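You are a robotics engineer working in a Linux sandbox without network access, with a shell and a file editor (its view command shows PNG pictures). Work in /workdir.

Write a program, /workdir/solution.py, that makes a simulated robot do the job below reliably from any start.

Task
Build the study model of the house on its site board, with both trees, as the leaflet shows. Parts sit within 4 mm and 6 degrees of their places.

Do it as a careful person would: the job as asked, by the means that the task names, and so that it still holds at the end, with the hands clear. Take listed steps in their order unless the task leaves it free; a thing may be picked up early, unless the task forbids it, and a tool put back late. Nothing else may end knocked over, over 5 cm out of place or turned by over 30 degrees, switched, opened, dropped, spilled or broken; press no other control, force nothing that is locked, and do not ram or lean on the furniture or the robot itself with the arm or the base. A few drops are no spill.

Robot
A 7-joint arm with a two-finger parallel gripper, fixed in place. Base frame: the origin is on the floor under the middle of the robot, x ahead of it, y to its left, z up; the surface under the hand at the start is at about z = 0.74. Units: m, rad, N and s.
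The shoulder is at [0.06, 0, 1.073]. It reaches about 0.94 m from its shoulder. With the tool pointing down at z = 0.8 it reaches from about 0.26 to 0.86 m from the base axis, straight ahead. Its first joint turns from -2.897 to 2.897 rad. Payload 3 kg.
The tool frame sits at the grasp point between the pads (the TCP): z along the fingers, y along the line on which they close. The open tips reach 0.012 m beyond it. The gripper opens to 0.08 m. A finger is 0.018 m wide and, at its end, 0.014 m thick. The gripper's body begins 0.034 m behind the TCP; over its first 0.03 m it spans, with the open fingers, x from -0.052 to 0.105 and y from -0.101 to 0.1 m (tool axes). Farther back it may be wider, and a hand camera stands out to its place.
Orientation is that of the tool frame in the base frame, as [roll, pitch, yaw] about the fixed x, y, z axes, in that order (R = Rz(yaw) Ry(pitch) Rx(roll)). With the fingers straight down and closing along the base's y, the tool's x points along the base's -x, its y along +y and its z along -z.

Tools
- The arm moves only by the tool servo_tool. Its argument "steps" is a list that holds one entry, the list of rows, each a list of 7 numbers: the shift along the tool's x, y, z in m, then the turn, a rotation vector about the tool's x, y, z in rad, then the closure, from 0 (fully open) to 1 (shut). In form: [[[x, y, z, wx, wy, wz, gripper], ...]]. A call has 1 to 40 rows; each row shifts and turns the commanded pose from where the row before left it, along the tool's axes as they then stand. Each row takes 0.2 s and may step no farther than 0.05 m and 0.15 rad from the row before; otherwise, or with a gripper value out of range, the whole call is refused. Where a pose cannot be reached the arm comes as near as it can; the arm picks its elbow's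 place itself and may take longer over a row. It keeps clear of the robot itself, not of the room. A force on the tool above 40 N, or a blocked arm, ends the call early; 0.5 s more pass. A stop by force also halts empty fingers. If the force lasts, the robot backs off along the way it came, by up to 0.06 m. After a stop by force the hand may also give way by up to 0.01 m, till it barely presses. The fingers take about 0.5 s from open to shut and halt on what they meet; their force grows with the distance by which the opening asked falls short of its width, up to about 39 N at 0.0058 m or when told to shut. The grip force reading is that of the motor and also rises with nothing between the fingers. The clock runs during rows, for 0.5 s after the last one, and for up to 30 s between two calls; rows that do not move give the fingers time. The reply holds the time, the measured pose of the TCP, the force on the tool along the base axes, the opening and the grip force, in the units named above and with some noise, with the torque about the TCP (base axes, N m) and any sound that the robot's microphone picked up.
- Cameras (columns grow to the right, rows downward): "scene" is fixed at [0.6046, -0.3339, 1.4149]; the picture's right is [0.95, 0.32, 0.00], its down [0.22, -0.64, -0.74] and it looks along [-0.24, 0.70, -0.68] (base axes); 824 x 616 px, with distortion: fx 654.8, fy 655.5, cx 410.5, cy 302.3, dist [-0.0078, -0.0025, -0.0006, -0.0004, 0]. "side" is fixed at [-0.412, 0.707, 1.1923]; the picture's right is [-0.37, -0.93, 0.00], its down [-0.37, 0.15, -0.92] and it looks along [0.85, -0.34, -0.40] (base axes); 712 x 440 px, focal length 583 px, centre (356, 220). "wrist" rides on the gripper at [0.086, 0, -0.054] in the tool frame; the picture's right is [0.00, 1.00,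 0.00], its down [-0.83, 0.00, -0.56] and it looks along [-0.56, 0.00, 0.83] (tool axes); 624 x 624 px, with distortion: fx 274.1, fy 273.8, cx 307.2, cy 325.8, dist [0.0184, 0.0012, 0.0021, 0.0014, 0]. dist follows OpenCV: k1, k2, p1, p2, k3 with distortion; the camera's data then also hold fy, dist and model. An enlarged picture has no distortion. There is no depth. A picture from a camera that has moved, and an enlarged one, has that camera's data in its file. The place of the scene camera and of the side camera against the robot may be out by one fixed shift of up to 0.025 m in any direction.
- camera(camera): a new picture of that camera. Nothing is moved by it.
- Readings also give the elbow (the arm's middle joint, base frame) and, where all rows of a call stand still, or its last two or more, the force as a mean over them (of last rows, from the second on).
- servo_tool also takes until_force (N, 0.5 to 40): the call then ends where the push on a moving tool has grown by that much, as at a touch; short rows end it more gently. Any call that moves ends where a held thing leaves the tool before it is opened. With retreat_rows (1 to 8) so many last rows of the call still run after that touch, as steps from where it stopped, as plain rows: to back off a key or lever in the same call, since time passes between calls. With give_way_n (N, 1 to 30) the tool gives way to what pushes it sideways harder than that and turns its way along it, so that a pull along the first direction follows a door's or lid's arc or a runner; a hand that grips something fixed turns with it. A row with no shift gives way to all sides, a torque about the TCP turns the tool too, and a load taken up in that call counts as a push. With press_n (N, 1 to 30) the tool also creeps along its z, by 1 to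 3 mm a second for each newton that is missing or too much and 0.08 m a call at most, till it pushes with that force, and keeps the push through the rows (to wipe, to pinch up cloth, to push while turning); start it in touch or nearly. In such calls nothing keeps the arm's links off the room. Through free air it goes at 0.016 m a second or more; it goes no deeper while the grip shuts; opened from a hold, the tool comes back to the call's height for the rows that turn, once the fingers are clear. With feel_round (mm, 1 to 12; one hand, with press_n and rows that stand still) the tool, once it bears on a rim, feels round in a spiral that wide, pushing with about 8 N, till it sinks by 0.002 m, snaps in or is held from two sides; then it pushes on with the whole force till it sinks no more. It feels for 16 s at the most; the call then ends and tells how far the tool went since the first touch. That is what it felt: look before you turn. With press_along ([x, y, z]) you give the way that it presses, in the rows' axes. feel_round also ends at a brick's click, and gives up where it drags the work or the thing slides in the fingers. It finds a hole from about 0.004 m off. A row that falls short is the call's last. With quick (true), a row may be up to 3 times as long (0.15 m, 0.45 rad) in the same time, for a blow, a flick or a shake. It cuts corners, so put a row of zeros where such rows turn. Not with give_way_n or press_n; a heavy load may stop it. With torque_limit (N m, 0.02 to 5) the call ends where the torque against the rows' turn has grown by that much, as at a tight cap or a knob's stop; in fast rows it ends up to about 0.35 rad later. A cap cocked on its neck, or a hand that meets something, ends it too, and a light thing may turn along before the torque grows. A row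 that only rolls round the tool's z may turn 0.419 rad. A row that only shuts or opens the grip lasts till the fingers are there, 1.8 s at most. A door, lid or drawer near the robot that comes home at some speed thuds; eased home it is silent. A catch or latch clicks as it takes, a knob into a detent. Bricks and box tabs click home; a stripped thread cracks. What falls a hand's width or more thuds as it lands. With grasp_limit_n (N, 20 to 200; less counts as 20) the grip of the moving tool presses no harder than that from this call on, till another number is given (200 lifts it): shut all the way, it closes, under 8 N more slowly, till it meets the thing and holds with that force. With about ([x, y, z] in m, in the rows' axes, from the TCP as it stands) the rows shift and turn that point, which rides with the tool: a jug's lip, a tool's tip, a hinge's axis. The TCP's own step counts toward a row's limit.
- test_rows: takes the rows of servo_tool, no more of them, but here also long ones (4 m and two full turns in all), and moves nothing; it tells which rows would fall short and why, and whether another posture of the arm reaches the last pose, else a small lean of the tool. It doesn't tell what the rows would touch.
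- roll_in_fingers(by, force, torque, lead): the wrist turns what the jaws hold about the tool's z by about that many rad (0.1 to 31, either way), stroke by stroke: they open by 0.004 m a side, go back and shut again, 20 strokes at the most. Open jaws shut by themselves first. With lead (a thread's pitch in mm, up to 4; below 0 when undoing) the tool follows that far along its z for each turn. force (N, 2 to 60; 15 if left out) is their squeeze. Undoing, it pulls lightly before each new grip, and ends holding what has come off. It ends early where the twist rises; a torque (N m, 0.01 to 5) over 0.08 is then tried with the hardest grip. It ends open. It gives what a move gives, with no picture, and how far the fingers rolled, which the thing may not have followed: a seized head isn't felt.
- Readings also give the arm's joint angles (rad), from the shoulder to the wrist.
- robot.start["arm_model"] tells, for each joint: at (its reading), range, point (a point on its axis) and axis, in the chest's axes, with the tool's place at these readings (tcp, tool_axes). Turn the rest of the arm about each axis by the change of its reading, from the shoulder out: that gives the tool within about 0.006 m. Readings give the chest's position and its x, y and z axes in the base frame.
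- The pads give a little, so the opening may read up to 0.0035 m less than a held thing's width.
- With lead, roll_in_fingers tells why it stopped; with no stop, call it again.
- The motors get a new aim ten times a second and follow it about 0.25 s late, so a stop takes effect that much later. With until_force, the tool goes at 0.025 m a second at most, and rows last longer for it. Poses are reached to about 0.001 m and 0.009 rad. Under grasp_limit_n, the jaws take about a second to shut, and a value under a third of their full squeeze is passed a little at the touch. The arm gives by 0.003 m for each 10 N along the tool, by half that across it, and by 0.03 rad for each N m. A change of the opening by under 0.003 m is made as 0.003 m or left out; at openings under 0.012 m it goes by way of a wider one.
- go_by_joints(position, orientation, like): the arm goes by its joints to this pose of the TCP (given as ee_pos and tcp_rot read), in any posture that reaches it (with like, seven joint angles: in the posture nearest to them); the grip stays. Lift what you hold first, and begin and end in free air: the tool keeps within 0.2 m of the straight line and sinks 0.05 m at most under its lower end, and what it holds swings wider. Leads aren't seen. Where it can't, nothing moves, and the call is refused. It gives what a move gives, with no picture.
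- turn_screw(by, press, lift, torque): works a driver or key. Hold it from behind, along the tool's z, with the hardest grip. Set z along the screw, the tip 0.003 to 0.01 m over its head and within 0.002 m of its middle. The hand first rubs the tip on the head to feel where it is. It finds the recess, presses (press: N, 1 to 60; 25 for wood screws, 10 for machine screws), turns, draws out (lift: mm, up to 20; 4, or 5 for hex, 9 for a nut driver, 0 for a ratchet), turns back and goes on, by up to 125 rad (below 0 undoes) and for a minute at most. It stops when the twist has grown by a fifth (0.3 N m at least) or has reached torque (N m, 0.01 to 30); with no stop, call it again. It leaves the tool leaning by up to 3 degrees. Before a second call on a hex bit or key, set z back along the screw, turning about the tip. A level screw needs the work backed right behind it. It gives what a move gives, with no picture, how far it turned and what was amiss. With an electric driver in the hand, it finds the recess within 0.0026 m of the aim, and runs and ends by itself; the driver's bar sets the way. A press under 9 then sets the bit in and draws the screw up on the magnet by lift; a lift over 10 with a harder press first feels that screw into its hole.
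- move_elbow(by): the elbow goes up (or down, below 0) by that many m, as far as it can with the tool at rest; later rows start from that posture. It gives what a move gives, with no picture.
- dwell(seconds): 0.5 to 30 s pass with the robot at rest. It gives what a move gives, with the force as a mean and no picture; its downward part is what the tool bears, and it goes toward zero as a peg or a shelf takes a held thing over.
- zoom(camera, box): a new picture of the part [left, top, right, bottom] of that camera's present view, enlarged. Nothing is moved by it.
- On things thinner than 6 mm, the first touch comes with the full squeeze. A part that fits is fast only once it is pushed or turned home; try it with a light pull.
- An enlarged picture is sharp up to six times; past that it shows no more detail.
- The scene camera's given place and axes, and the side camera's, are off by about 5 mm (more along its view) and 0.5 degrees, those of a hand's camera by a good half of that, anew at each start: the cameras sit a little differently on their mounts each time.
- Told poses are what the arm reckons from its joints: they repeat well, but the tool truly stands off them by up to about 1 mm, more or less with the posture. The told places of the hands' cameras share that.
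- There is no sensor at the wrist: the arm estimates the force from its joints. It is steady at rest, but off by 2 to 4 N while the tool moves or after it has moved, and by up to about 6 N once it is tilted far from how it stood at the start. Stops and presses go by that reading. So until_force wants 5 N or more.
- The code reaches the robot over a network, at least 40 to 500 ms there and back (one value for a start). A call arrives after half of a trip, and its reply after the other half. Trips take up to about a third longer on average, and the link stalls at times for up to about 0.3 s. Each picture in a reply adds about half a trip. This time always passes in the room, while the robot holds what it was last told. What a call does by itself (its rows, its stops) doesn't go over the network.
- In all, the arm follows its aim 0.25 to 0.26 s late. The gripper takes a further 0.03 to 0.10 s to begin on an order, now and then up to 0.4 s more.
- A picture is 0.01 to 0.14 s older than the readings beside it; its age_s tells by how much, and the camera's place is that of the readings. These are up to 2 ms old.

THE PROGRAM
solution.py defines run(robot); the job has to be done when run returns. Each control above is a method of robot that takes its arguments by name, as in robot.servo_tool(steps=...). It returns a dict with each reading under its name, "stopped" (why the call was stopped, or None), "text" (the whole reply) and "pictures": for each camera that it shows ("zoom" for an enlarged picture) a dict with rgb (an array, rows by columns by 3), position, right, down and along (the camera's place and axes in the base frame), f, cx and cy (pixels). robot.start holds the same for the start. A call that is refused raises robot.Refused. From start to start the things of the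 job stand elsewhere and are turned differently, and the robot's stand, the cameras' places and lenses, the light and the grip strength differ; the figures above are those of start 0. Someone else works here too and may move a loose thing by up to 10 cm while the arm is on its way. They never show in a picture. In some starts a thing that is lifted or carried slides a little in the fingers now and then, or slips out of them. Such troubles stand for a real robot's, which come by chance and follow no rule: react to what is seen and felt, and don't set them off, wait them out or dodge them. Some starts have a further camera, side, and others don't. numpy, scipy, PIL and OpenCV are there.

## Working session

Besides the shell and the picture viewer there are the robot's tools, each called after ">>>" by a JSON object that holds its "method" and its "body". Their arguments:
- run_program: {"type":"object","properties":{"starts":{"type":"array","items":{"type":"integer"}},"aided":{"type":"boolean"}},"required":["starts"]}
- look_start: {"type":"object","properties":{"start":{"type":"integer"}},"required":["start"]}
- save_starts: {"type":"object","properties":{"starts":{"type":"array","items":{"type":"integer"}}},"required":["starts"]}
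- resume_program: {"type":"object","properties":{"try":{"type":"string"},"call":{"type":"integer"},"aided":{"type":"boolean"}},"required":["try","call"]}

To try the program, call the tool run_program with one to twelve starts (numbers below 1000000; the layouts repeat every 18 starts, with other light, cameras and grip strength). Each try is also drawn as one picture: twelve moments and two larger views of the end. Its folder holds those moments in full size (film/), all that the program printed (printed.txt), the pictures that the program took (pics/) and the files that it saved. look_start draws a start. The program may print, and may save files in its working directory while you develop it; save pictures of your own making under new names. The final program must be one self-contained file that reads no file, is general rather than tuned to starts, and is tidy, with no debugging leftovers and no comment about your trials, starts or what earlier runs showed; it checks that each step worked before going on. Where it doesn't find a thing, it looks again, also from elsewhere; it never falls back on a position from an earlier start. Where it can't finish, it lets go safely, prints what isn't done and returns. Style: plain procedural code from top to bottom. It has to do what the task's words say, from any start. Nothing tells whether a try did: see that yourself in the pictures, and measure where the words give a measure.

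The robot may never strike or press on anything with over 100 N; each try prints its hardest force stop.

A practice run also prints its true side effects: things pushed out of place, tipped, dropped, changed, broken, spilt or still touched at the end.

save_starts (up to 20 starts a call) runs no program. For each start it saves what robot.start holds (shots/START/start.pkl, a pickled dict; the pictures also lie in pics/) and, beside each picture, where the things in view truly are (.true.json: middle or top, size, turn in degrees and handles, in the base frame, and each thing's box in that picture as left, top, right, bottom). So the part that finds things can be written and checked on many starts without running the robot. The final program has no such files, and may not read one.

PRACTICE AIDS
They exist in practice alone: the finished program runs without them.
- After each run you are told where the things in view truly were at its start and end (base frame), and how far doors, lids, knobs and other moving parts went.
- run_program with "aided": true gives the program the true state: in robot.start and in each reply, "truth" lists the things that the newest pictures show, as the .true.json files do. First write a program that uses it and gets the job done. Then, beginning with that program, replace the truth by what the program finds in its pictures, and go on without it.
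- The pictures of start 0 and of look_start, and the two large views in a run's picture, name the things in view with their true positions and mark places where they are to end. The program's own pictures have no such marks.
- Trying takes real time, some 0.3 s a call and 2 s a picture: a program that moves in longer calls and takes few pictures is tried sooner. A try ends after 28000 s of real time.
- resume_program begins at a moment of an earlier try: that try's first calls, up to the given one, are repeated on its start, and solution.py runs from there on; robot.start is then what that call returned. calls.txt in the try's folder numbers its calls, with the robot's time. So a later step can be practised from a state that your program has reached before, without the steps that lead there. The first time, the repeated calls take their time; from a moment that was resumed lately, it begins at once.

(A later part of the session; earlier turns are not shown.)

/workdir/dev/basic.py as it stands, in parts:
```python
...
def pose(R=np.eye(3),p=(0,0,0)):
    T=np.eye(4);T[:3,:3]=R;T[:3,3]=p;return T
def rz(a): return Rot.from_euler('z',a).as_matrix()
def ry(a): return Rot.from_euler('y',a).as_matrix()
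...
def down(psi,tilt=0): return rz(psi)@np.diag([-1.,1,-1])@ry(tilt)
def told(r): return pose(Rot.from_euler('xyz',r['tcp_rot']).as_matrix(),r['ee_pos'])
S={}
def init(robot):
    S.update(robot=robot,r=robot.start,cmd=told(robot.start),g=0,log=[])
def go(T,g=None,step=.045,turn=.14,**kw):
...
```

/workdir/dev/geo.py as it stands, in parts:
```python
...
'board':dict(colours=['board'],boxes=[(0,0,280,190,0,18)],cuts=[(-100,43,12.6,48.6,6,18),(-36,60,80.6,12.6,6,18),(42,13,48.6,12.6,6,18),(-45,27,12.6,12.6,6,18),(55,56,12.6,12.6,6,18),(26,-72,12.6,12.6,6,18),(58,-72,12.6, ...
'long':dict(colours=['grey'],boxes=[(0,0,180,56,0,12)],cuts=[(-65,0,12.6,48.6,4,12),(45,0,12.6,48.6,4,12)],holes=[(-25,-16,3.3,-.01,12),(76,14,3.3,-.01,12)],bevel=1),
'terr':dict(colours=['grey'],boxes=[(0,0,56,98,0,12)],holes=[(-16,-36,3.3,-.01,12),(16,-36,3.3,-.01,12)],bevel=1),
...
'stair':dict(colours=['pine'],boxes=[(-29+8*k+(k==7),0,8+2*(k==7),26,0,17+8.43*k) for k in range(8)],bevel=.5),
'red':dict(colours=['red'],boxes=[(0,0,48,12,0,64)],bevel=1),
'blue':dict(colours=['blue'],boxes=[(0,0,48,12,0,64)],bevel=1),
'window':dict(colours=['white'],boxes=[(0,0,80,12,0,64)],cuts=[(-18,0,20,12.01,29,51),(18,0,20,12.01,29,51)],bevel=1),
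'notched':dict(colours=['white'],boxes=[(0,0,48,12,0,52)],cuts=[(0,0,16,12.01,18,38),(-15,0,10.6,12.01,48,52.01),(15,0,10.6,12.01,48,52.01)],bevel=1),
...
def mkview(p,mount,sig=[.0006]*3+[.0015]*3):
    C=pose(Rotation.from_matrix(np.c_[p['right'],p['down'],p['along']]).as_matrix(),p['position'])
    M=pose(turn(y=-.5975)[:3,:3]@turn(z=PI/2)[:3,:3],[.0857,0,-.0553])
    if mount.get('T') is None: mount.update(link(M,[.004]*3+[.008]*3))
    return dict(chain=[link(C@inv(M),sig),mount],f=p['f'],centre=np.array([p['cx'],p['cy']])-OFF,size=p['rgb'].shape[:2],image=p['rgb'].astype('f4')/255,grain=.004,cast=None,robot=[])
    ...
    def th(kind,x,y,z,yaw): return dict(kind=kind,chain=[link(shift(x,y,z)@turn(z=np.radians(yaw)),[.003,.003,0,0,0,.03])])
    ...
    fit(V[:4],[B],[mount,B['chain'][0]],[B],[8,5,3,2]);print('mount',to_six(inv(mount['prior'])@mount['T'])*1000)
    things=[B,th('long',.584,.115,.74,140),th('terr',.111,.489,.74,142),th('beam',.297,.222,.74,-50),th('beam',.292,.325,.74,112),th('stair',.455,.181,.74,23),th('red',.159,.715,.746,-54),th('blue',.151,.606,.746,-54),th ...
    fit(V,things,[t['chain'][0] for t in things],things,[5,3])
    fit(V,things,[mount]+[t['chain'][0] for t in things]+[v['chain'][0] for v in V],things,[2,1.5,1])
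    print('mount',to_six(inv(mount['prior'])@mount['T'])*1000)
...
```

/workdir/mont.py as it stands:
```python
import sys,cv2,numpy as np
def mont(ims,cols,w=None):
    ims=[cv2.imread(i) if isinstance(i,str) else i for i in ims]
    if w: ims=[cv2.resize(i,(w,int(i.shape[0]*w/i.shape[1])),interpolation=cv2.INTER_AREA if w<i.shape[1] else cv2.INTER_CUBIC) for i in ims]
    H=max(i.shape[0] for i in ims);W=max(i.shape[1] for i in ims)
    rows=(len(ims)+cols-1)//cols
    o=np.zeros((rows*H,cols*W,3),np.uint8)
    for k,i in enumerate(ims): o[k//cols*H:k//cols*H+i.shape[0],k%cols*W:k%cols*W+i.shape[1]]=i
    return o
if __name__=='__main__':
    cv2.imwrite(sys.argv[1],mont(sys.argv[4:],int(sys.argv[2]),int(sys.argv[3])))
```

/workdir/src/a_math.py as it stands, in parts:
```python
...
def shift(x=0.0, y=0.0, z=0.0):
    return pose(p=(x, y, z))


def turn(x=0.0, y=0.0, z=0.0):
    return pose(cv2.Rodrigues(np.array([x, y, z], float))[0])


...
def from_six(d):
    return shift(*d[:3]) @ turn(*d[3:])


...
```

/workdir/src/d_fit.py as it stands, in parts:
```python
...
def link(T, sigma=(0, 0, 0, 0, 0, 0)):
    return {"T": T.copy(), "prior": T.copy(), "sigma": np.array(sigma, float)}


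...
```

View /tmp/a.png

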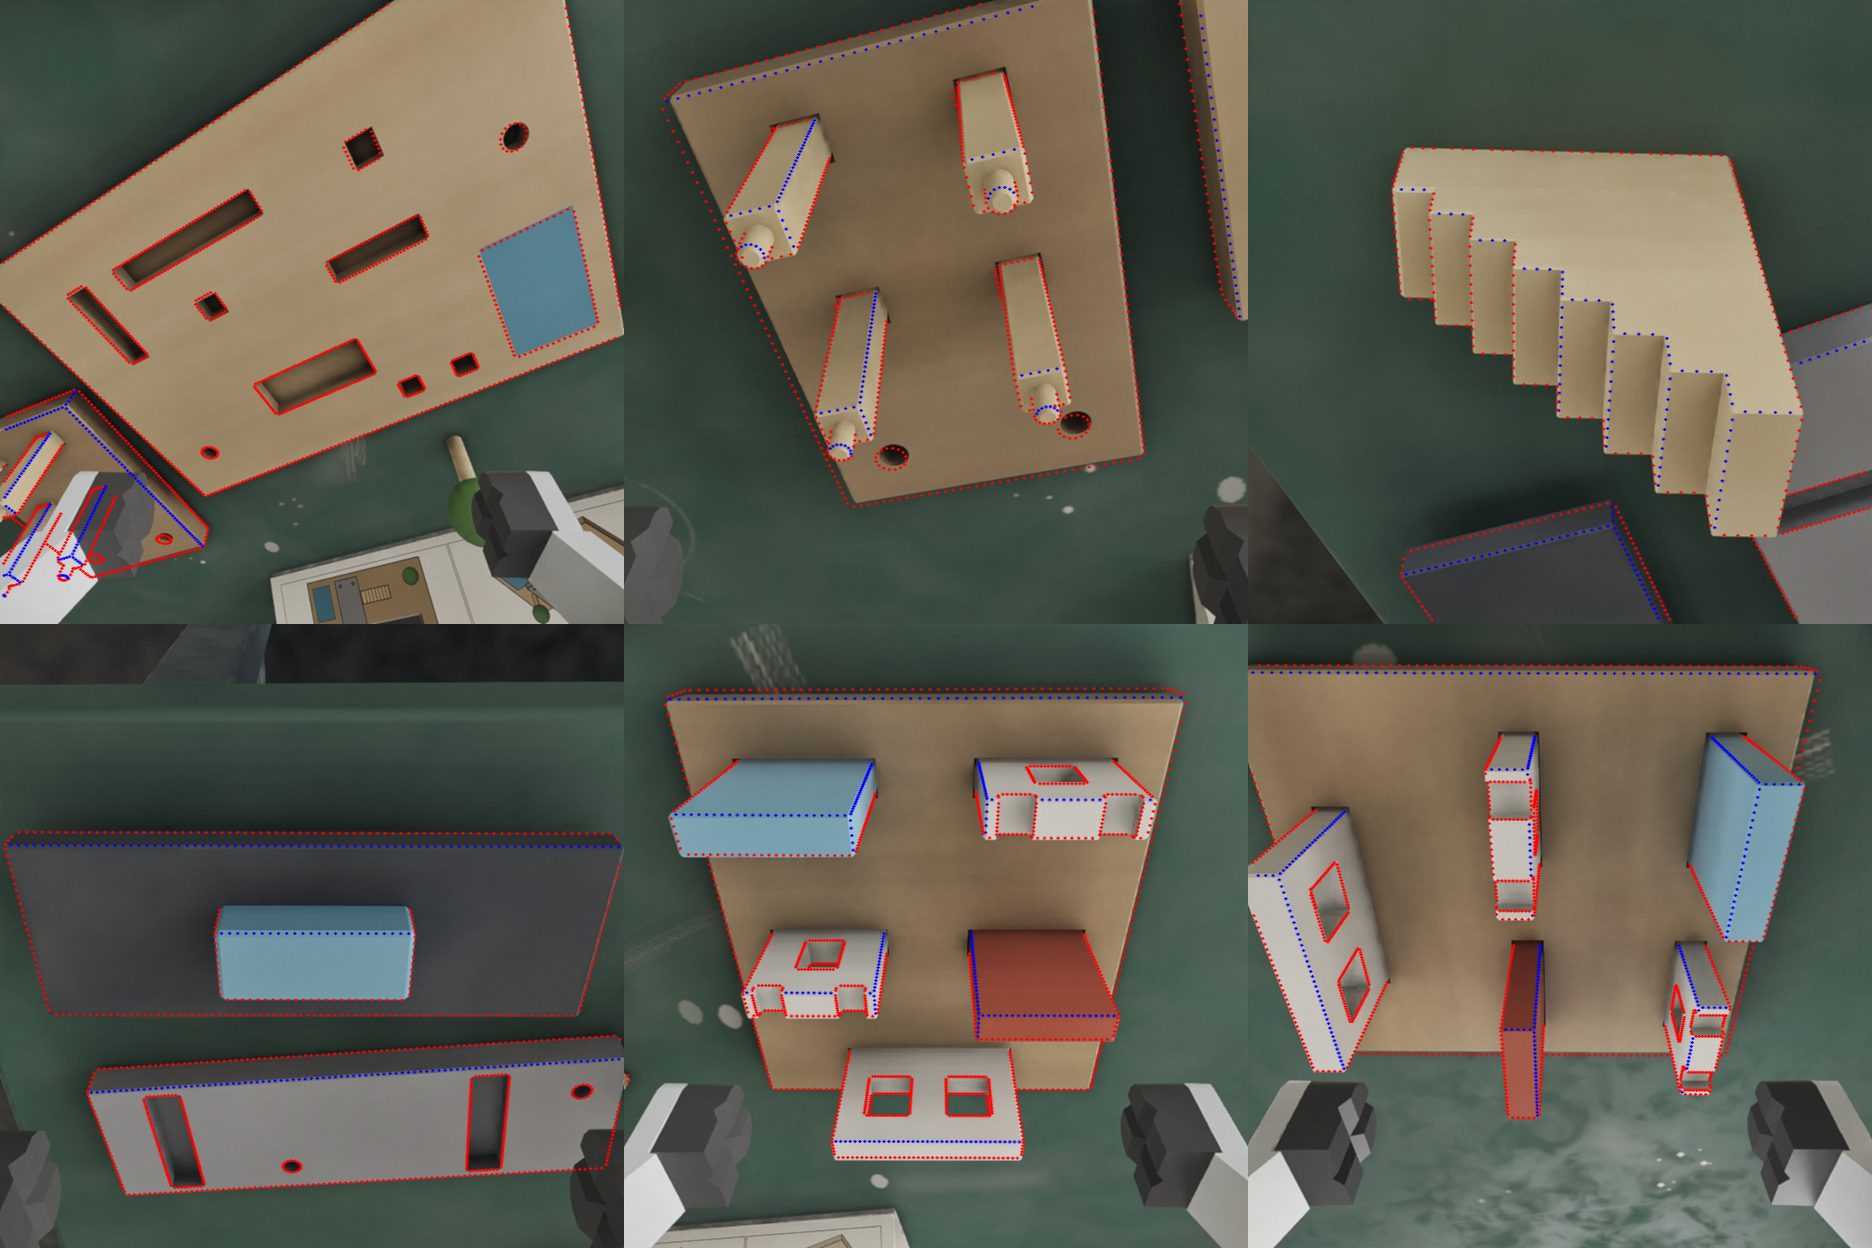

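```bash
cd /workdir; python3 - <<'E'
import re
s=open('dev/geo.py').read()
def rep(k,new):
    global s
    s=re.sub(r"^'%s':dict.*$"%k,"'%s':%s,"%(k,new),s,flags=re.M)
rep('board',"dict(colours=['board'],boxes=[(0,0,280,190,0,18)],cuts=[(-100,42,12.6,48.6,6,18),(-36,60,80.6,12.6,6,18),(42,13.5,48.6,12.6,6,18),(-45,26,12.6,12.6,6,18),(56,56,12.6,12.6,6,18),(26,-72,12.6,12.6,6,18),(58,-72,12.6,12.6,6,18),(-21,-40,66.6,26.6,6,18)],holes=[(113,30,5.1,6,18),(-110,-60,5.1,6,18)],paint=[(106.5,-45,43,70,18.1)],bevel=1,step=3)")
rep('beam',"dict(colours=['beam'],boxes=[(0,0,144,10,0,16)],cuts=[(-55,0,12.6,10.01,-.01,4),(55,0,12.6,10.01,-.01,4)],bevel=.6)")
rep('stair',"dict(colours=['pine'],boxes=[(-29+8*k+(k==7),0,8+2*(k==7),26,0,17+8.5*k-.5*(k==7)) for k in range(8)],bevel=.6)")
rep('notched',"dict(colours=['white'],boxes=[(0,0,48,12,0,52)],cuts=[(0,0,16,12.01,18,36),(-15,0,10.6,12.01,46,52.01),(15,0,10.6,12.01,46,52.01)],bevel=.8)")
rep('crack',"dict(colours=['rack'],boxes=[(0,0,110,160,0,16)],cuts=[(x,y,12.6,12.6,6,16) for x in(-25,25) for y in (-60,-5)],holes=[(-33,58,5.1,6,16),(33,58,5.1,6,16)],bevel=1,step=3)")
rep('wrack',"dict(colours=['rack'],boxes=[(0,0,170,190,0,16)],cuts=[(0,70,80.6,12.6,6,16)]+[(x,y,48.6,12.6,6,16) for x in(-42,42) for y in (0,-70)],bevel=1,step=3)")
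rep('roof',"dict(colours=['dark','blue'],boxes=[(0,0,156,56,11.5,19.5),(0,0,50,22,19.5,33.5)],bevel=1)")
s=s.replace("0,12)],bevel=1)","0,12)],bevel=.8)").replace(".01,12)],bevel=1)",".01,12)],bevel=.8)").replace("64)],bevel=1)","64)],bevel=.8)").replace("29,51),(18,0,20,12.01,29,51)],bevel=1","28,50),(18,0,20,12.01,28,50)],bevel=.8")
s=s.replace("th('wrack',.18,.68,","th('wrack',.184,.681,")
s=s.replace("things,[2,1.5,1])","things,[2,1.5,1,1])")
open('dev/geo.py','w').write(s)
E
python3 dev/geo.py | grep -v '^\(column\|red\|blue\|roof\) \[.*\[.* -\?0\.[0-9]*\]xx'
```

```text
mount [ 0.56  0.36 -3.46  0.42 -2.19 -2.69]
mount [ 0.97  0.46 -3.3   1.07 -4.34  1.61]
board [-0.04 -0.08  0.4 ] [-0.39 -0.17  0.  ]
board [ 0.01 -0.18  0.08] [-0.31 -0.69  0.24]
board [-0.02 -0.16  0.06] [-0.45 -0.26  0.1 ]
board [0.04 0.03 0.19] [-0.37 -0.36  0.46]
crack [ 0.02 -0.23 -0.25] [ 0.22 -0.43 -0.68]
crack [-0.06 -0.11 -0.  ] [ 0.12 -0.41 -0.19]
crack [ 0.09  0.15 -0.04] [ 0.45 -0.43 -0.22]
stair [ 0.29 -0.06  0.11] [-0.48 -0.72 -0.07]
stair [ 0.12  0.02 -0.22] [-0.52 -0.57  0.63]
stair [-0.03  0.2  -0.37] [-0.37 -0.14  0.19]
long [-0.06  0.07  0.19] [-0.93 -0.11  0.43]
long [-0.36  0.1   0.17] [-1.11 -0.5   0.18]
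roof [ 0.18  0.04 -0.19] [-0.02 -1.57  0.12]
roof [-0.04  0.1   0.29] [-1.92  0.57 -0.28]
beam [ 0.29 -0.1  -0.03] [-1.72  1.33 -0.32]
beam [ 0.01  0.02 -0.23] [ 0.05  0.14 -0.45]
terr [-0.22  0.18  0.02] [-0.11 -0.09 -0.02]
terr [-0.31  0.2  -0.06] [ 0.4   0.04 -0.24]
wrack [ 0.08 -0.21 -0.01] [0.17 0.02 0.05]
wrack [-0.18 -0.05 -0.17] [ 0.28  0.35 -0.32]
wrack [ 0.03 -0.07  0.03] [-0.51  0.65 -0.03]
wrack [0.02 0.19 0.11] [-0.61  0.53  0.25]
red [159.93 714.62 -54.49] [-41.93  -0.03   0.06]
blue [151.64 605.77 -54.69] [ 41.94 -69.92  -0.13]
window [241.22 721.01 -54.54] [ 0.02 69.9   0.01]
notched [208.62 646.28 -54.64] [41.98  0.   -0.08]
notched [103.01 674.06 -54.64] [-41.9  -69.93  -0.08]
roof [532.48  42.16 -45.55] [721.95 -86.56   9.01]
crack [619.65 332.97 -46.85] [535.61 153.11   7.71]
wrack [184.27 680.48 -54.55] [ 0. -0. -0.]
column [558.83 310.15 -46.67] [-24.95 -59.97   0.17]
column [593.   273.71 -46.27] [ 25.01 -59.97   0.58]
column [598.88 347.74 -47.01] [-24.97  -5.05  -0.16]
column [633.01 311.33 -47.35] [24.92 -5.05 -0.5 ]
board med res 0.034 bevel 1.17
    boxes   -0.00     0.02   280.09   190.12    -0.03    18.11 
    cuts  -99.93    42.00    12.37    48.44     6.00?   18.06 
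    cuts  -35.93    59.95    80.32    12.50     6.00?   18.09 
    cuts   41.94    13.51    48.35    12.45     6.00?   18.10 
    cuts  -44.95    25.99    12.39    12.40     6.00?   18.11 
    cuts   55.97    55.95    12.26    12.40     6.00?   18.10 
    cuts   26.01   -71.98    12.30    12.34     6.00?   18.04 
    cuts   58.04   -72.01    12.26    12.35     6.00?   17.95 
    cuts  -21.00   -40.03    66.48    26.53     6.00?   17.94 
    holes  112.99    29.96     5.03     6.00?   18.12 
    holes -109.98   -60.02     4.99     6.00?   17.95 
    paint  106.52   -45.04    43.06    70.00    18.03 
long med res 0.028 bevel 0.75
    boxes    0.03     0.00   179.93    56.09     0.10    11.99 
    cuts  -64.99     0.00    12.61    48.57     4.00?   11.93 
    cuts   44.96     0.01    12.62    48.57     4.00?   11.96 
    holes  -24.99   -15.96     3.16    -0.01?   12.05 
    holes   75.95    14.01     3.20    -0.01?   12.05 
terr med res 0.019 bevel 0.67
    boxes    0.00    -0.01    56.03    97.97     0.09    11.88 
    holes  -16.00   -35.92     3.22    -0.01?   12.07 
    holes   15.95   -35.93     3.21    -0.01?   12.05 
beam med res 0.026 bevel 0.74
    boxes   -0.04     0.01   144.01    10.12    -0.00    16.01 
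    cuts  -55.00    -0.06    12.67     9.82     2.04     3.65 
    cuts   55.06     0.07    12.65    10.25     0.44?    3.90 
stair med res 0.025 bevel 0.73
    boxes  -28.99?   -0.00     7.99?   26.04    -0.02    17.00 
    boxes  -21.02?   -0.01     8.01?   26.12     0.06    25.60 
    boxes  -13.03?   -0.01     8.02?   26.10     0.05    34.10 
    boxes   -5.04?   -0.01     8.02?   26.08     0.01    42.62 
    boxes    2.91?   -0.01     8.04?   26.07     0.00    51.09 
    boxes   10.87?   -0.01     8.06?   26.09     0.04    59.54 
    boxes   18.87?   -0.01     8.07?   26.07    -0.00    68.00 
    boxes   27.95     0.02    10.33    26.08     0.02    76.27 
red med res 0.053 bevel 0.80
    boxes    0.00    -0.02    47.99    11.96    -0.00?   64.00 
blue med res 0.031 bevel 0.87
    boxes    0.01    -0.00    48.06    12.10     0.00?   64.05 
window med res 0.047 bevel 0.85
    boxes   -0.03    -0.00    80.09    12.10     0.00?   64.09 
    cuts  -17.95     0.00    19.79    12.14    28.09    49.85 
    cuts   18.02    -0.00    19.82    12.16    28.06    49.86 
notched med res 0.061 bevel 0.83
    boxes   -0.03     0.01    48.06    12.13    -0.00?   52.08 
    cuts    0.04    -0.01    15.82    12.13    17.18?   35.80 
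    cuts  -14.98    -0.05    10.63    12.14    47.05    51.93 
    cuts   14.98     0.02    10.65    12.09    47.08    51.93 
column med res 0.046 bevel 0.82
    boxes    0.00     0.01    12.07    12.09     0.00?   64.01 
    rods    0.01     0.00     2.80    64.00?   72.57 
roof med res 0.055 bevel 0.83
    boxes   -0.23    -0.06   155.28    55.72    10.78    20.40 
    boxes    0.00    -0.02    50.04    22.03    19.50?   33.31 
crack med res 0.043 bevel 0.99
    boxes   -0.00    -0.02   110.02   159.93    -0.02    16.02 
    cuts  -25.24   -59.48?   10.90    12.34?    6.00?   15.12 
    cuts  -24.51    -4.43?   12.22    12.32?    6.00?   15.10 
    cuts   25.39   -59.63?   12.81    12.41?    6.00?   15.28 
    cuts   24.87    -4.48?   11.29    12.34?    6.00?   15.55 
    holes  -32.93    57.95     5.27     6.00?   15.97 
    holes   33.01    57.93     5.28     6.00?   15.99 
wrack med res 0.049 bevel 0.68
    boxes    0.01    -0.01   170.00   189.97     0.69    15.74 
    cuts    0.63    69.63    80.81    13.13     6.00?   16.05 
    cuts  -41.94    -0.06    49.97    13.93     6.00?   16.13 
    cuts  -41.69   -69.42    49.39    12.23     6.00?   15.99 
    cuts   42.07     0.43    49.58    13.20     6.00?   15.53 
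    cuts   41.96   -69.62    49.89    13.45     6.00?   15.99 
```

```bash
cd /workdir; cat dev/basic.py > solution.py; cat >> solution.py <<'E'
def cam():
    p=S['robot'].camera(camera='wrist')['pictures']['wrist']
    return pose(Rot.from_matrix(np.c_[p['right'],p['down'],p['along']]).as_matrix(),p['position'])
M=pose(ry(-.5975)@rz(np.pi/2),[.0857,0,-.0553])
def run(robot):
    init(robot)
    T=pose(down(np.radians(49)),[.43,.42,.86]);go(T)
    rng=np.random.default_rng(0);log=[]
    def do(tag,rows):
        S['r']=robot.servo_tool(steps=[[[*map(float,r),0] for r in rows]]);H=cam()@np.linalg.inv(M)
        D=np.linalg.inv(T)@H;e=np.r_[D[:3,3],Rot.from_matrix(D[:3,:3]).as_rotvec()]*1000
        log.append((tag,e,H,S['r']));return e
    def rep(tag,rows,n=6):
        E=[]
        for i in range(n):
            d=rng.normal(size=6)*[.003,.003,.003,.02,.02,.02]
            robot.servo_tool(steps=[[[*map(float,r),0] for r in (d,-d)]])
            E.append(do(tag,rows))
        E=np.array(E);print(tag,'mean',E.mean(0),'sd',E.std(0))
    np.set_printoptions(precision=2)
    z=np.array([0,0,1.,0,0,0]);Z=0*z
    rep('still',[Z]*3)
    rep('updown20',[-.02*z,Z]+[.005*z]*4)
    rep('updown20slow',[-.02*z,Z]+[.001*z]*20)
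    a=np.array([.002,.002,.002,.02,.02,.02])
    rep('onedir',[-a*2,Z]+[a/5]*10)
    for dec,n in((.7,12),(.85,24)):
        P=[Z]+[a*(-dec)**k for k in range(n)]+[Z]
        rep('dither%s'%dec,np.diff(P,axis=0))
    P=[Z]+[a*(-.8)**(k//2) for k in range(36)]+[Z]
    rep('dither slow',np.diff(P,axis=0))
    for ax,st in ((2,.001),(0,.0002),(1,.0002),(5,.002)):
        print('steps',ax)
        for i in range(10):
            d=np.eye(6)[ax]*st;T=T@pose(Rot.from_rotvec(d[3:]).as_matrix(),d[:3]);print(do('step',[d]),S['r']['contact_force'],S['r']['joint angles'])
    pickle.dump(log,open('log.pkl','wb'))
E
```

```text
(no output)
```

>>> {"method": "run_program", "body": {"starts": [0]}}

```text
start 0: the program ran to its end; ended at 328 s after 207 calls; force stops 0; side effects: none; picture: runs/006_start0/film.png
truly, at the start (base frame, m): site board middle [0.411, 0.438, 0.749], turned 139.0 degrees; window wall middle [0.241, 0.721, 0.778], turned -54.0 degrees; red wall middle [0.159, 0.715, 0.778], turned -54.0 degrees; blue wall middle [0.151, 0.606, 0.778], turned -54.0 degrees; model column middle [0.559, 0.31, 0.782], turned -47.0 degrees; model column middle [0.593, 0.274, 0.782], turned -47.0 degrees; model column middle [0.599, 0.348, 0.782], turned -47.0 degrees; model column middle [0.633, 0.312, 0.782], turned -47.0 degrees; model staircase middle [0.455, 0.181, 0.778], turned 23.0 degrees; long floor slab middle [0.584, 0.115, 0.746], turned 140.0 degrees; terrace slab middle [0.111, 0.489, 0.746], turned 142.0 degrees; notched wall middle [0.208, 0.646, 0.772], turned -54.0 degrees; notched wall middle [0.102, 0.674, 0.772], turned -54.0 degrees; roof beam middle [0.297, 0.222, 0.748], turned -50.0 degrees; roof beam middle [0.292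, 0.325, 0.748], turned 112.0 degrees; roof slab middle [0.533, 0.042, 0.757], turned -45.0 degrees
truly, at the end (base frame, m): site board middle [0.411, 0.438, 0.749], turned 139.0 degrees; window wall middle [0.241, 0.721, 0.778], turned -54.0 degrees; red wall middle [0.159, 0.715, 0.778], turned -54.0 degrees; blue wall middle [0.151, 0.606, 0.778], turned -54.0 degrees; model column middle [0.559, 0.31, 0.782], turned -47.0 degrees; model column middle [0.593, 0.274, 0.782], turned -47.0 degrees; model column middle [0.599, 0.348, 0.782], turned -47.0 degrees; model column middle [0.633, 0.312, 0.782], turned -47.0 degrees; model staircase middle [0.455, 0.181, 0.778], turned 23.0 degrees; long floor slab middle [0.584, 0.115, 0.746], turned 140.0 degrees; terrace slab middle [0.111, 0.489, 0.746], turned 142.0 degrees; notched wall middle [0.208, 0.646, 0.772], turned -54.0 degrees; notched wall middle [0.102, 0.674, 0.772], turned -54.0 degrees; roof beam middle [0.297, 0.222, 0.748], turned -50.0 degrees; roof beam middle [0.292, 0.325, 0.748], turned 112.0 degrees; roof slab middle [0.533, 0.042, 0.757], turned -45.0 degrees
.88 -1.23  0.16  3.03  0.66  2.47] [1.8, 1.2, 1.8] [0.738, 0.386, 0.106, 2.187, -0.08, 0.574, 0.051]
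[-1.08 -1.23  0.16  3.03  0.66  2.47] [1.8, 1.1, 1.7] [0.738, 0.386, 0.106, 2.187, -0.08, 0.574, 0.051]
[-1.28 -1.23  0.15  3.03  0.62  2.47] [1.8, 1.2, 1.7] [0.738, 0.386, 0.106, 2.187, -0.08, 0.574, 0.051]
[-1.48 -1.23  0.16  3.    0.65  2.45] [1.7, 1.1, 1.7] [0.738, 0.386, 0.106, 2.187, -0.08, 0.574, 0.051]
steps 1
[-1.48 -1.43  0.16  3.03  0.66  2.47] [1.7, 1.2, 1.7] [0.738, 0.386, 0.106, 2.187, -0.08, 0.574, 0.051]
[-1.48 -1.63  0.15  3.03  0.62  2.47] [1.7, 1.1, 1.7] [0.738, 0.386, 0.106, 2.187, -0.08, 0.574, 0.051]
[-0.46 -1.08 -0.04  3.17  0.69  1.88] [2.1, 1.4, 1.7] [0.738, 0.382, 0.106, 2.19, -0.08, 0.572, 0.051]
[-0.53 -1.36 -0.04  3.16  0.72  2.03] [2.1, 1.4, 1.8] [0.738, 0.382, 0.106, 2.19, -0.08, 0.572, 0.051]
[-1.08 -0.84  0.26  3.01  0.66  2.3 ] [1.6, 1.0, 1.5] [0.74, 0.384, 0.106, 2.189, -0.08, 0.574, 0.052]
[-1.15 -1.12  0.25  3.02  0.57  2.42] [1.5, 1.0, 1.5] [0.74, 0.384, 0.106, 2.189, -0.08, 0.574, 0.052]
[-1.09 -1.25  0.15  3.02  0.57  2.42] [1.7, 1.1, 1.5] [0.74, 0.384, 0.106, 2.189, -0.08, 0.574, 0.052]
[-1.15 -1.52  0.25  3.02  0.57  2.42] [1.6, 1.1, 1.5] [0.74, 0.384, 0.106, 2.189, -0.08, 0.574, 0.052]
[-1.08 -1.64  0.26  3.01  0.66  2.34] [1.7, 1.0, 1.5] [0.74, 0.384, 0.106, 2.189, -0.08, 0.574, 0.052]
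[-1.08 -1.84  0.25  2.99  0.6   2.37] [1.7, 1.1, 1.5] [0.74, 0.384, 0.106, 2.189, -0.08, 0.574, 0.052]
steps 5
[-1.15 -1.92  0.15  3.02  0.57  0.42] [1.7, 1.0, 1.6] [0.74, 0.384, 0.106, 2.189, -0.08, 0.574, 0.052]
[-1.09 -1.84  0.25  3.02  0.61 -1.58] [1.6, 1.0, 1.4] [0.74, 0.384, 0.106, 2.189, -0.08, 0.574, 0.052]
[-1.6  -0.97  0.39  3.07  1.08  5.67] [1.6, 0.3, 1.7] [0.744, 0.386, 0.105, 2.187, -0.08, 0.574, 0.063]
[-1.6  -0.97  0.39  3.09  1.06  3.64] [1.5, 0.4, 1.8] [0.742, 0.386, 0.105, 2.187, -0.08, 0.574, 0.063]
[-1.6  -0.96  0.39  3.09  1.06  1.64] [1.5, 0.3, 1.7] [0.744, 0.386, 0.105, 2.187, -0.08, 0.574, 0.063]
[-1.61 -0.96  0.39  3.09  1.01 -0.36] [1.5, 0.4, 1.7] [0.744, 0.386, 0.105, 2.187, -0.08, 0.574, 0.063]
[-1.72 -1.06 -0.03  3.17  0.87  6.14] [1.5, 0.7, 1.5] [0.744, 0.386, 0.103, 2.187, -0.079, 0.574, 0.072]
[-1.72 -1.04  0.08  3.14  0.92  4.05] [1.5, 0.6, 1.5] [0.744, 0.386, 0.105, 2.187, -0.079, 0.574, 0.07]
[-1.73 -1.04  0.07  3.19  0.84  2.04] [1.5, 0.6, 1.5] [0.744, 0.386, 0.105, 2.187, -0.079, 0.574, 0.07]
[-1.73 -1.04  0.07  3.19  0.84  0.04] [1.5, 0.6, 1.4] [0.744, 0.386, 0.105, 2.187, -0.079, 0.574, 0.07]
```

```bash
cd /workdir; d=$(ls -d runs/* | tail -1); head -38 $d/printed.txt
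```

```text
still mean [ 0.01 -0.27  0.08  0.87 -1.   -0.49] sd [0.2  0.31 0.22 1.49 2.12 1.13]
updown20 mean [ 0.16 -0.3  -0.07 -0.05  0.19  1.3 ] sd [0.14 0.15 0.28 1.76 2.22 2.51]
updown20slow mean [ 0.25 -0.41  0.3   0.27 -1.    1.87] sd [0.24 0.31 0.34 1.47 1.26 1.09]
onedir mean [ 0.1  -0.48  0.51  0.94 -1.24 -0.2 ] sd [0.15 0.27 0.22 1.63 1.35 2.05]
dither0.7 mean [ 0.06 -0.13  0.54  2.34  0.14  0.91] sd [0.24 0.3  0.38 1.41 1.11 0.92]
dither0.85 mean [-0.58 -0.6   0.3   0.92 -0.36  0.91] sd [0.14 0.36 0.37 1.37 1.24 0.86]
dither slow mean [-0.9  -1.   -0.05  1.7   1.52  2.34] sd [0.31 0.27 0.23 1.48 2.51 2.32]
steps 2
[-0.87 -0.56  0.47  3.2   0.82  2.55] [1.2, 1.7, 0.9] [0.738, 0.368, 0.108, 2.183, -0.077, 0.595, 0.049]
[-1.14 -0.72  0.27  2.89  0.83  2.73] [1.5, 1.0, 1.2] [0.738, 0.372, 0.108, 2.183, -0.077, 0.592, 0.049]
[-1.   -0.86  0.45  3.09  0.62  2.71] [1.2, 1.3, 1.5] [0.738, 0.374, 0.106, 2.183, -0.077, 0.59, 0.049]
[-0.8  -0.64  0.15  3.09  0.62  2.71] [1.1, 1.0, 1.9] [0.738, 0.375, 0.106, 2.183, -0.077, 0.588, 0.049]
[-0.88 -0.72  0.14  3.39  0.47  2.56] [0.7, 0.8, 2.1] [0.738, 0.377, 0.106, 2.183, -0.079, 0.586, 0.049]
[-0.94 -0.75  0.15  3.11  0.58  2.29] [0.5, 1.2, 2.3] [0.738, 0.379, 0.106, 2.182, -0.079, 0.585, 0.049]
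[-0.86 -0.68  0.26  3.12  0.67  2.38] [0.6, 1.0, 2.3] [0.738, 0.382, 0.106, 2.182, -0.079, 0.583, 0.051]
[-1.   -0.72  0.07  3.04  0.83  2.68] [1.0, 1.1, 2.1] [0.738, 0.384, 0.106, 2.182, -0.08, 0.581, 0.051]
[-0.72 -0.71  0.17  3.13  0.81  2.82] [1.0, 0.9, 2.2] [0.738, 0.386, 0.106, 2.182, -0.08, 0.578, 0.051]
[-0.86 -0.83  0.05  2.99  0.62  2.57] [1.2, 0.9, 2.5] [0.738, 0.387, 0.106, 2.182, -0.08, 0.576, 0.051]
steps 0
[-1.06 -0.84  0.05  2.99  0.62  2.6 ] [1.3, 0.9, 2.4] [0.738, 0.387, 0.106, 2.182, -0.08, 0.576, 0.051]
[-1.26 -0.84  0.05  2.99  0.62  2.6 ] [1.3, 0.9, 2.5] [0.738, 0.387, 0.106, 2.182, -0.08, 0.576, 0.051]
[-1.46 -0.84  0.05  2.99  0.62  2.6 ] [1.2, 0.9, 2.3] [0.738, 0.387, 0.106, 2.182, -0.08, 0.576, 0.051]
[-0.9  -1.65  0.04  3.15  0.46  2.71] [1.5, 0.8, 2.2] [0.738, 0.387, 0.105, 2.183, -0.08, 0.576, 0.049]
[-1.18 -1.59  0.04  3.15  0.46  2.71] [1.5, 0.8, 2.1] [0.738, 0.387, 0.105, 2.183, -0.08, 0.576, 0.049]
[-0.68 -1.22  0.15  3.07  0.62  2.34] [1.7, 1.1, 1.7] [0.738, 0.386, 0.106, 2.187, -0.08, 0.574, 0.051]
[-0.88 -1.23  0.16  3.03  0.66  2.47] [1.8, 1.2, 1.8] [0.738, 0.386, 0.106, 2.187, -0.08, 0.574, 0.051]
[-1.08 -1.23  0.16  3.03  0.66  2.47] [1.8, 1.1, 1.7] [0.738, 0.386, 0.106, 2.187, -0.08, 0.574, 0.051]
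[-1.28 -1.23  0.15  3.03  0.62  2.47] [1.8, 1.2, 1.7] [0.738, 0.386, 0.106, 2.187, -0.08, 0.574, 0.051]
[-1.48 -1.23  0.16  3.    0.65  2.45] [1.7, 1.1, 1.7] [0.738, 0.386, 0.106, 2.187, -0.08, 0.574, 0.051]
steps 1
[-1.48 -1.43  0.16  3.03  0.66  2.47] [1.7, 1.2, 1.7] [0.738, 0.386, 0.106, 2.187, -0.08, 0.574, 0.051]
[-1.48 -1.63  0.15  3.03  0.62  2.47] [1.7, 1.1, 1.7] [0.738, 0.386, 0.106, 2.187, -0.08, 0.574, 0.051]
[-0.46 -1.08 -0.04  3.17  0.69  1.88] [2.1, 1.4, 1.7] [0.738, 0.382, 0.106, 2.19, -0.08, 0.572, 0.051]
[-0.53 -1.36 -0.04  3.16  0.72  2.03] [2.1, 1.4, 1.8] [0.738, 0.382, 0.106, 2.19, -0.08, 0.572, 0.051]
[-1.08 -0.84  0.26  3.01  0.66  2.3 ] [1.6, 1.0, 1.5] [0.74, 0.384, 0.106, 2.189, -0.08, 0.574, 0.052]
[-1.15 -1.12  0.25  3.02  0.57  2.42] [1.5, 1.0, 1.5] [0.74, 0.384, 0.106, 2.189, -0.08, 0.574, 0.052]
[-1.09 -1.25  0.15  3.02  0.57  2.42] [1.7, 1.1, 1.5] [0.74, 0.384, 0.106, 2.189, -0.08, 0.574, 0.052]
[-1.15 -1.52  0.25  3.02  0.57  2.42] [1.6, 1.1, 1.5] [0.74, 0.384, 0.106, 2.189, -0.08, 0.574, 0.052]
```

```bash
cd /workdir; cat > t2.py <<'E'
import sys;sys.path[:0]=['dev']
from basic import *
np.set_printoptions(precision=2)
L=pickle.load(open('runs/006_start0/log.pkl','rb'))
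R0=down(np.radians(49));last=None
for tag,e,H,r in L:
    x=np.r_[np.array(r['ee_pos'])*1000,Rot.from_matrix(H[:3,:3]@R0.T).as_rotvec()*1000]
    if last is None or abs(x-last).max()>.15: print(tag[:9],x)
    last=x
E
python3 t2.py
```

```text
still [430.4  419.5  860.1    2.7   -2.09  -0.88]
still [430.5  419.9  859.9    1.65  -2.42  -0.85]
still [429.8  419.9  859.4    2.13  -1.28   1.47]
still [429.8  420.   859.8   -4.24  -1.05   1.18]
still [430.3  420.   860.    -1.93  -0.97  -0.01]
still [430.3  420.2  859.8    0.8   -0.06   2.02]
updown20 [429.8  419.9  860.5    0.38  -1.04  -3.96]
updown20 [430.1  419.9  859.8   -0.84   3.75  -1.77]
updown20 [429.8  420.   860.1   -1.7    0.02  -2.43]
updown20 [430.4  419.9  859.7   -2.67   0.71  -1.87]
updown20 [430.4  419.6  859.7    3.46   0.55   4.05]
updown20 [430.5  419.6  859.6    0.72  -3.02  -1.85]
updown20s [430.3  419.1  859.5    0.89  -1.98  -3.77]
updown20s [430.1  419.6  859.3    0.13  -1.99  -1.88]
updown20s [429.9  419.7  859.6   -0.01   0.66  -1.53]
updown20s [429.8  419.6  859.6   -0.45   0.54  -1.11]
updown20s [430.2  420.   859.1   -0.77  -2.24  -0.35]
updown20s [430.1  419.6  860.     3.67  -0.12  -2.6 ]
onedir [430.1  419.5  859.3    0.26  -1.02  -0.6 ]
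onedir [430.2  419.7  859.2   -0.55  -0.58  -3.89]
onedir [429.7  419.8  860.    -0.82  -4.98   1.84]
onedir [430.3  419.5  859.1   -0.06  -0.59   1.53]
onedir [430.   419.6  859.1   -0.29  -0.49   2.01]
onedir [430.1  419.4  859.5    3.37  -1.47   0.3 ]
dither0.7 [430.2  419.7  859.8   -1.7   -3.83  -0.9 ]
dither0.7 [430.   419.6  859.1    1.15  -0.53  -2.41]
dither0.7 [429.6  419.8  859.4   -1.75  -2.41  -1.02]
dither0.7 [429.6  419.9  859.8   -1.63  -0.72   0.14]
dither0.7 [430.1  420.   859.2   -2.7   -0.98   0.23]
dither0.7 [429.9  420.2  859.5   -3.22  -1.59  -1.53]
dither0.8 [430.3  419.9  859.4   -1.77  -2.41   0.18]
dither0.8 [430.4  420.2  859.3    0.66  -1.64   0.13]
dither0.8 [430.7  420.3  859.7   -0.48   1.62  -2.12]
dither0.8 [430.4  420.3  859.8    1.82  -1.21  -1.24]
dither0.8 [431.   420.2  860.    -1.23  -2.03  -0.69]
dither0.8 [431.1  419.8  859.9   -0.98   0.1   -1.7 ]
dither sl [431.1  419.6  859.9   -3.88   0.5   -4.77]
dither sl [431.7  419.8  860.    -0.74   1.38  -0.89]
dither sl [431.1  420.   860.2   -0.6   -3.84  -1.01]
dither sl [431.4  420.4  860.4   -0.38   0.24   0.84]
dither sl [431.5  419.8  859.8   -5.7    2.36  -5.88]
dither sl [430.9  420.3  859.5   -2.26  -2.39  -2.33]
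step [431.   420.1  858.5   -2.71  -1.88  -2.55]
step [431.1  420.2  857.5   -2.52  -1.64  -2.73]
step [430.9  420.4  856.6   -2.5   -1.93  -2.71]
step [431.1  420.3  855.5   -2.5   -1.93  -2.71]
step [431.1  420.2  854.7   -2.57  -2.25  -2.56]
step [431.1  420.1  853.7   -2.47  -1.97  -2.29]
step [431.2  420.1  852.7   -2.55  -1.91  -2.38]
step [431.   420.2  851.7   -2.62  -1.75  -2.68]
step [431.   420.1  850.8   -2.67  -1.83  -2.82]
step [431.1  420.2  849.7   -2.43  -1.85  -2.57]
step [431.4  419.1  849.6   -2.41  -2.08  -2.71]
step [430.3  419.   849.6   -2.48  -1.9   -2.34]
step [429.6  418.6  849.8   -2.6   -1.94  -1.88]
step [428.9  419.5  849.7   -2.47  -1.84  -2.3 ]
step [428.9  420.5  849.8   -2.83  -1.6  -11.67]
step [428.9  420.5  849.7   -2.74  -1.8  -20.14]
```

```bash
cd /workdir; cat > t2.py <<'E'
import sys;sys.path[:0]=['dev']
from basic import *
np.set_printoptions(precision=2)
L=pickle.load(open('runs/006_start0/log.pkl','rb'))
R0=down(np.radians(49));last=None
for tag,e,H,r in L[::3][:14]+L[42:]:
    x=np.r_[np.array(r['ee_pos'])*1000,(H[:3,3]-r['ee_pos'])*1000,Rot.from_matrix(H[:3,:3]@told(r)[:3,:3].T).as_rotvec()*1000]
    if last is None or abs(x-last).max()>.15: print(tag[:9],x)
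    last=x
E
python3 t2.py
```

```text
still [430.4  419.5  860.1    0.1   -0.02  -0.01   0.92  -1.08  -1.26]
still [429.8  420.   859.8    0.01  -0.09   0.29   1.69   1.21  -0.21]
updown20 [429.8  419.9  860.5    0.14  -0.12   0.08   1.43   0.15  -0.34]
updown20 [430.4  419.9  859.7   -0.19  -0.07   0.29   1.39  -0.71  -2.25]
updown20s [430.3  419.1  859.5    0.08  -0.09   0.17   0.43   0.53  -0.15]
updown20s [429.8  419.6  859.6   -0.13  -0.01   0.14   1.45  -0.33  -0.49]
onedir [430.1  419.5  859.3    0.42  -0.14   0.37   2.81  -1.13  -0.98]
onedir [430.3  419.5  859.1    0.16   0.26   0.23   0.99   0.61  -1.85]
dither0.7 [430.2  419.7  859.8    0.29  -0.07   0.21   1.97   0.39  -1.28]
dither0.7 [429.6  419.9  859.8    0.15   0.1   -0.06   0.93  -0.82  -1.24]
dither0.8 [430.3  419.9  859.4    0.35  -0.01   0.02   0.59   0.3   -1.2 ]
dither0.8 [430.4  420.3  859.8    0.17   0.01  -0.01   0.04  -0.2   -1.62]
dither sl [431.1  419.6  859.9    0.1   -0.01   0.12   0.74   1.23  -1.16]
dither sl [431.4  420.4  860.4    0.36   0.1    0.06   2.17   0.13  -0.55]
step [431.   420.1  858.5   -0.01   0.18   0.03   1.15  -0.49  -0.94]
step [431.1  420.2  857.5    0.19   0.19   0.23   1.35  -0.25  -1.12]
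step [430.9  420.4  856.6    0.41  -0.21  -0.05   1.37  -0.53  -1.1 ]
step [431.1  420.3  855.5   -0.09  -0.11   0.35   1.37  -0.53  -1.1 ]
step [431.1  420.2  854.7    0.01  -0.01   0.16   1.29  -0.86  -0.95]
step [431.1  420.1  853.7    0.08   0.11   0.15   1.39  -0.58  -0.68]
step [431.2  420.1  852.7   -0.12   0.1    0.04   1.32  -0.52  -0.76]
step [431.   420.2  851.7    0.19   0.08   0.23   1.25  -0.35  -1.06]
step [431.   420.1  850.8    0.01  -0.03   0.03   1.2   -0.43  -1.2 ]
step [431.1  420.2  849.7    0.09  -0.1    0.25   1.44  -0.45  -0.95]
step [431.4  419.1  849.6   -0.09  -0.11   0.36   1.46  -0.69  -1.09]
step [430.3  419.   849.6    0.28  -0.19   0.25   1.38  -0.51  -0.73]
step [429.6  418.6  849.8   -0.25  -0.07   0.24   1.26  -0.54  -0.26]
step [428.9  419.5  849.7    0.37  -0.09   0.04   1.39  -0.44  -0.69]
step [428.9  419.5  849.6    0.39  -0.09   0.25   1.45  -0.51  -0.81]
step [428.9  419.5  849.6    0.49  -0.09   0.25   1.45  -0.51  -0.81]
step [428.9  420.5  849.8    0.06  -0.14  -0.19   1.04  -0.23  -1.05]
step [428.9  420.5  849.7    0.21  -0.12   0.33   0.39   0.22  -1.52]
```

```bash
cd /workdir; cat > t3.py <<'E'
import sys,glob,json;sys.path[:0]=['dev']
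from geo import *
L=pickle.load(open('runs/006_start0/log.pkl','rb'))
fs=sorted(glob.glob('runs/006_start0/pics/*_wrist.png'))[1:];print(len(fs),len(L))
mount={};B=dict(kind='board',chain=[link(shift(.411,.438,.74)@turn(z=np.radians(139)),[.003,.003,0,0,0,.03])]);D=[]
for n,f in enumerate(fs):
    p=json.load(open(f[:-3]+'json'));K=np.array([[p['f'],0,p['cx']-.5],[0,p['fy'],p['cy']-.5],[0,0,1]]);K2=K.copy();K2[1,1]=p['f']
    p['rgb']=cv2.undistort(cv2.imread(f)[...,::-1].copy(),K,np.array(p['dist'],float),None,K2)[:395]
    v=mkview(p,mount,[.002]*3+[0]*3)
    l=min(L,key=lambda l:abs(l[2]-v['chain'][0]['T']).max()) if len(fs)!=len(L) else L[n]
    if n==0:
        mount['T']=mount['T']@from_six(np.array([0.97,0.46,-3.3,1.07,-4.34,1.61])/1000);fit([v],[B],[B['chain'][0]],[B],[3,2,1])
    fit([v],[B],[v['chain'][0]],[B],[2,1])
    h=v['chain'][0];d=np.r_[h['T'][:3,3],h['T'][:3,3]-h['prior'][:3,3],h['T'][:3,3]-l[3]['ee_pos']]*1000;D.append(d)
    if n>40 and abs(d-D[-2]).max()>.12: print(l[0],d)
print(np.std(D,0))
E
python3 t3.py
```

```text
82 82
dither slow [431.09 420.18 859.85   0.18  -0.14   0.06   0.19  -0.12   0.35]
step [431.19 420.18 858.82   0.2   -0.1    0.29   0.19   0.08   0.32]
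step [431.27 420.17 857.87  -0.02  -0.22   0.14   0.17  -0.03   0.37]
step [431.24 420.15 856.88  -0.07  -0.04   0.33   0.34  -0.25   0.28]
step [431.26 420.13 855.9    0.25  -0.06   0.05   0.16  -0.17   0.4 ]
step [431.21 420.16 854.92   0.1   -0.03   0.06   0.11  -0.04   0.22]
step [431.29 420.11 853.94   0.11  -0.1    0.09   0.19   0.01   0.24]
step [431.3  420.12 852.96   0.22  -0.08   0.22   0.1    0.02   0.26]
step [431.31 420.13 851.97   0.11  -0.15   0.05   0.31  -0.07   0.27]
step [431.32 420.1  850.98   0.31   0.03   0.15   0.32   0.     0.18]
step [431.33 420.08 849.99   0.14  -0.02   0.04   0.23  -0.12   0.29]
step [431.63 419.12 850.02   0.31   0.12   0.06   0.23   0.02   0.42]
step [431.62 419.13 850.     0.3    0.04   0.04   0.22  -0.07   0.3 ]
step [430.66 418.79 850.     0.08  -0.02   0.16   0.36  -0.21   0.4 ]
step [429.71 418.5  850.01   0.36  -0.03  -0.03   0.11  -0.1    0.21]
step [429.41 419.38 849.95   0.13  -0.04   0.21   0.51  -0.12   0.25]
step [429.11 420.33 849.96   0.15  -0.04   0.35   0.21  -0.17   0.16]
step [429.08 420.33 849.99  -0.03  -0.05  -0.04   0.18  -0.17   0.29]
[0.75 0.47 4.73 0.11 0.08 0.11 0.13 0.09 0.07]
```

```bash
cd /workdir; sed -i 's/if n>40 and abs(d-D\[-2\]).max()>.12: print(l\[0\],d)/Q=turn(z=-np.radians(18.76))[:3,:3]\n    if n==0 or n<43 or abs(d-D[-2])[:3].max()>.12: print(l[0][:9],Q@d[:3],Q@rotvec(h["T"]@inv(turn(z=np.radians(49))@np.diag([-1,1,-1,1])))*1000)/' t3.py; python3 t3.py
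```

```text
82 82
still [542.5  258.7  860.35] [ 1.88 -2.85 -0.88]
still [542.63 259.04 860.07] [ 0.78 -2.82 -0.85]
still [542.25 259.1  859.71] [ 1.6  -1.9   1.47]
still [542.28 259.21 860.18] [-4.35  0.37  1.18]
still [542.61 258.99 860.2 ] [-2.14 -0.3  -0.01]
still [542.75 259.12 860.02] [ 0.74 -0.31  2.02]
updown20 [542.23 259.19 860.73] [ 0.03 -1.11 -3.96]
updown20 [542.5  258.84 859.97] [ 0.42  3.82 -1.77]
updown20 [542.26 259.05 860.35] [-1.6   0.57 -2.43]
updown20 [542.64 259.05 860.08] [-2.3   1.53 -1.87]
updown20 [542.49 258.78 859.94] [ 3.46 -0.59  4.05]
updown20 [542.45 258.83 859.97] [-0.28 -3.09 -1.85]
updown20s [542.52 258.43 859.79] [ 0.21 -2.16 -3.77]
updown20s [542.68 258.83 859.59] [-0.52 -1.92 -1.88]
updown20s [542.29 258.99 859.87] [ 0.2   0.63 -1.53]
updown20s [542.1  259.03 859.83] [-0.25  0.65 -1.11]
updown20s [542.67 259.13 859.49] [-1.45 -1.87 -0.35]
updown20s [542.42 258.82 860.31] [ 3.44 -1.29 -2.6 ]
onedir [542.58 258.6  859.75] [-0.08 -1.05 -0.6 ]
onedir [542.57 258.75 859.4 ] [-0.71 -0.37 -3.89]
onedir [542.16 259.09 860.2 ] [-2.38 -4.45  1.84]
onedir [542.68 258.73 859.5 ] [-0.24 -0.54  1.53]
onedir [542.28 258.89 859.4 ] [-0.43 -0.37  2.01]
onedir [542.38 258.66 859.77] [ 2.72 -2.48  0.3 ]
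dither0.7 [542.62 258.87 859.96] [-2.84 -3.08 -0.9 ]
dither0.7 [542.38 258.79 859.29] [ 0.92 -0.87 -2.41]
dither0.7 [542.08 259.23 859.66] [-2.43 -1.72 -1.02]
dither0.7 [542.07 259.3  860.04] [-1.77 -0.15  0.14]
dither0.7 [542.58 259.14 859.47] [-2.88 -0.06  0.23]
dither0.7 [542.46 259.45 859.76] [-3.56 -0.47 -1.53]
dither0.8 [542.76 259.02 859.6 ] [-2.45 -1.71  0.18]
dither0.8 [542.87 259.24 859.54] [ 0.09 -1.76  0.13]
dither0.8 [543.08 259.23 859.89] [ 0.06  1.69 -2.12]
dither0.8 [542.86 259.31 860.01] [ 1.33 -1.73 -1.24]
dither0.8 [543.35 259.03 860.24] [-1.82 -1.53 -0.69]
dither0.8 [543.33 258.64 860.15] [-0.89  0.41 -1.7 ]
dither sl [543.28 258.56 860.17] [-3.52  1.72 -4.77]
dither sl [543.74 258.61 860.22] [-0.25  1.55 -0.89]
dither sl [543.5  258.84 860.33] [-1.8  -3.44 -1.01]
dither sl [543.99 259.14 860.53] [-0.28  0.35  0.84]
dither sl [543.74 258.78 860.09] [-4.64  4.07 -5.88]
dither sl [543.32 259.21 859.85] [-2.91 -1.53 -2.33]
step [543.42 259.19 858.82] [-3.17 -0.91 -2.55]
step [543.49 259.15 857.87] [-2.91 -0.74 -2.73]
step [543.45 259.14 856.88] [-2.99 -1.02 -2.71]
step [543.46 259.12 855.9 ] [-2.99 -1.02 -2.71]
step [543.43 259.16 854.92] [-3.16 -1.3  -2.56]
step [543.49 259.09 853.94] [-2.98 -1.07 -2.29]
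step [543.5  259.09 852.96] [-3.03 -0.99 -2.38]
step [543.51 259.1  851.97] [-3.04 -0.81 -2.68]
step [543.51 259.07 850.98] [-3.11 -0.87 -2.82]
step [543.52 259.04 849.99] [-2.89 -0.97 -2.57]
step [543.49 258.04 850.02] [-2.95 -1.19 -2.71]
step [542.47 258.04 850.  ] [-2.96 -1.   -2.34]
step [541.47 258.07 850.01] [-3.09 -1.   -1.88]
step [541.47 259.   849.95] [-2.93 -0.94 -2.3 ]
step [541.49 259.99 849.96] [ -3.2   -0.6  -11.67]
[0.75 0.47 4.73 0.11 0.08 0.11 0.13 0.09 0.07]
```

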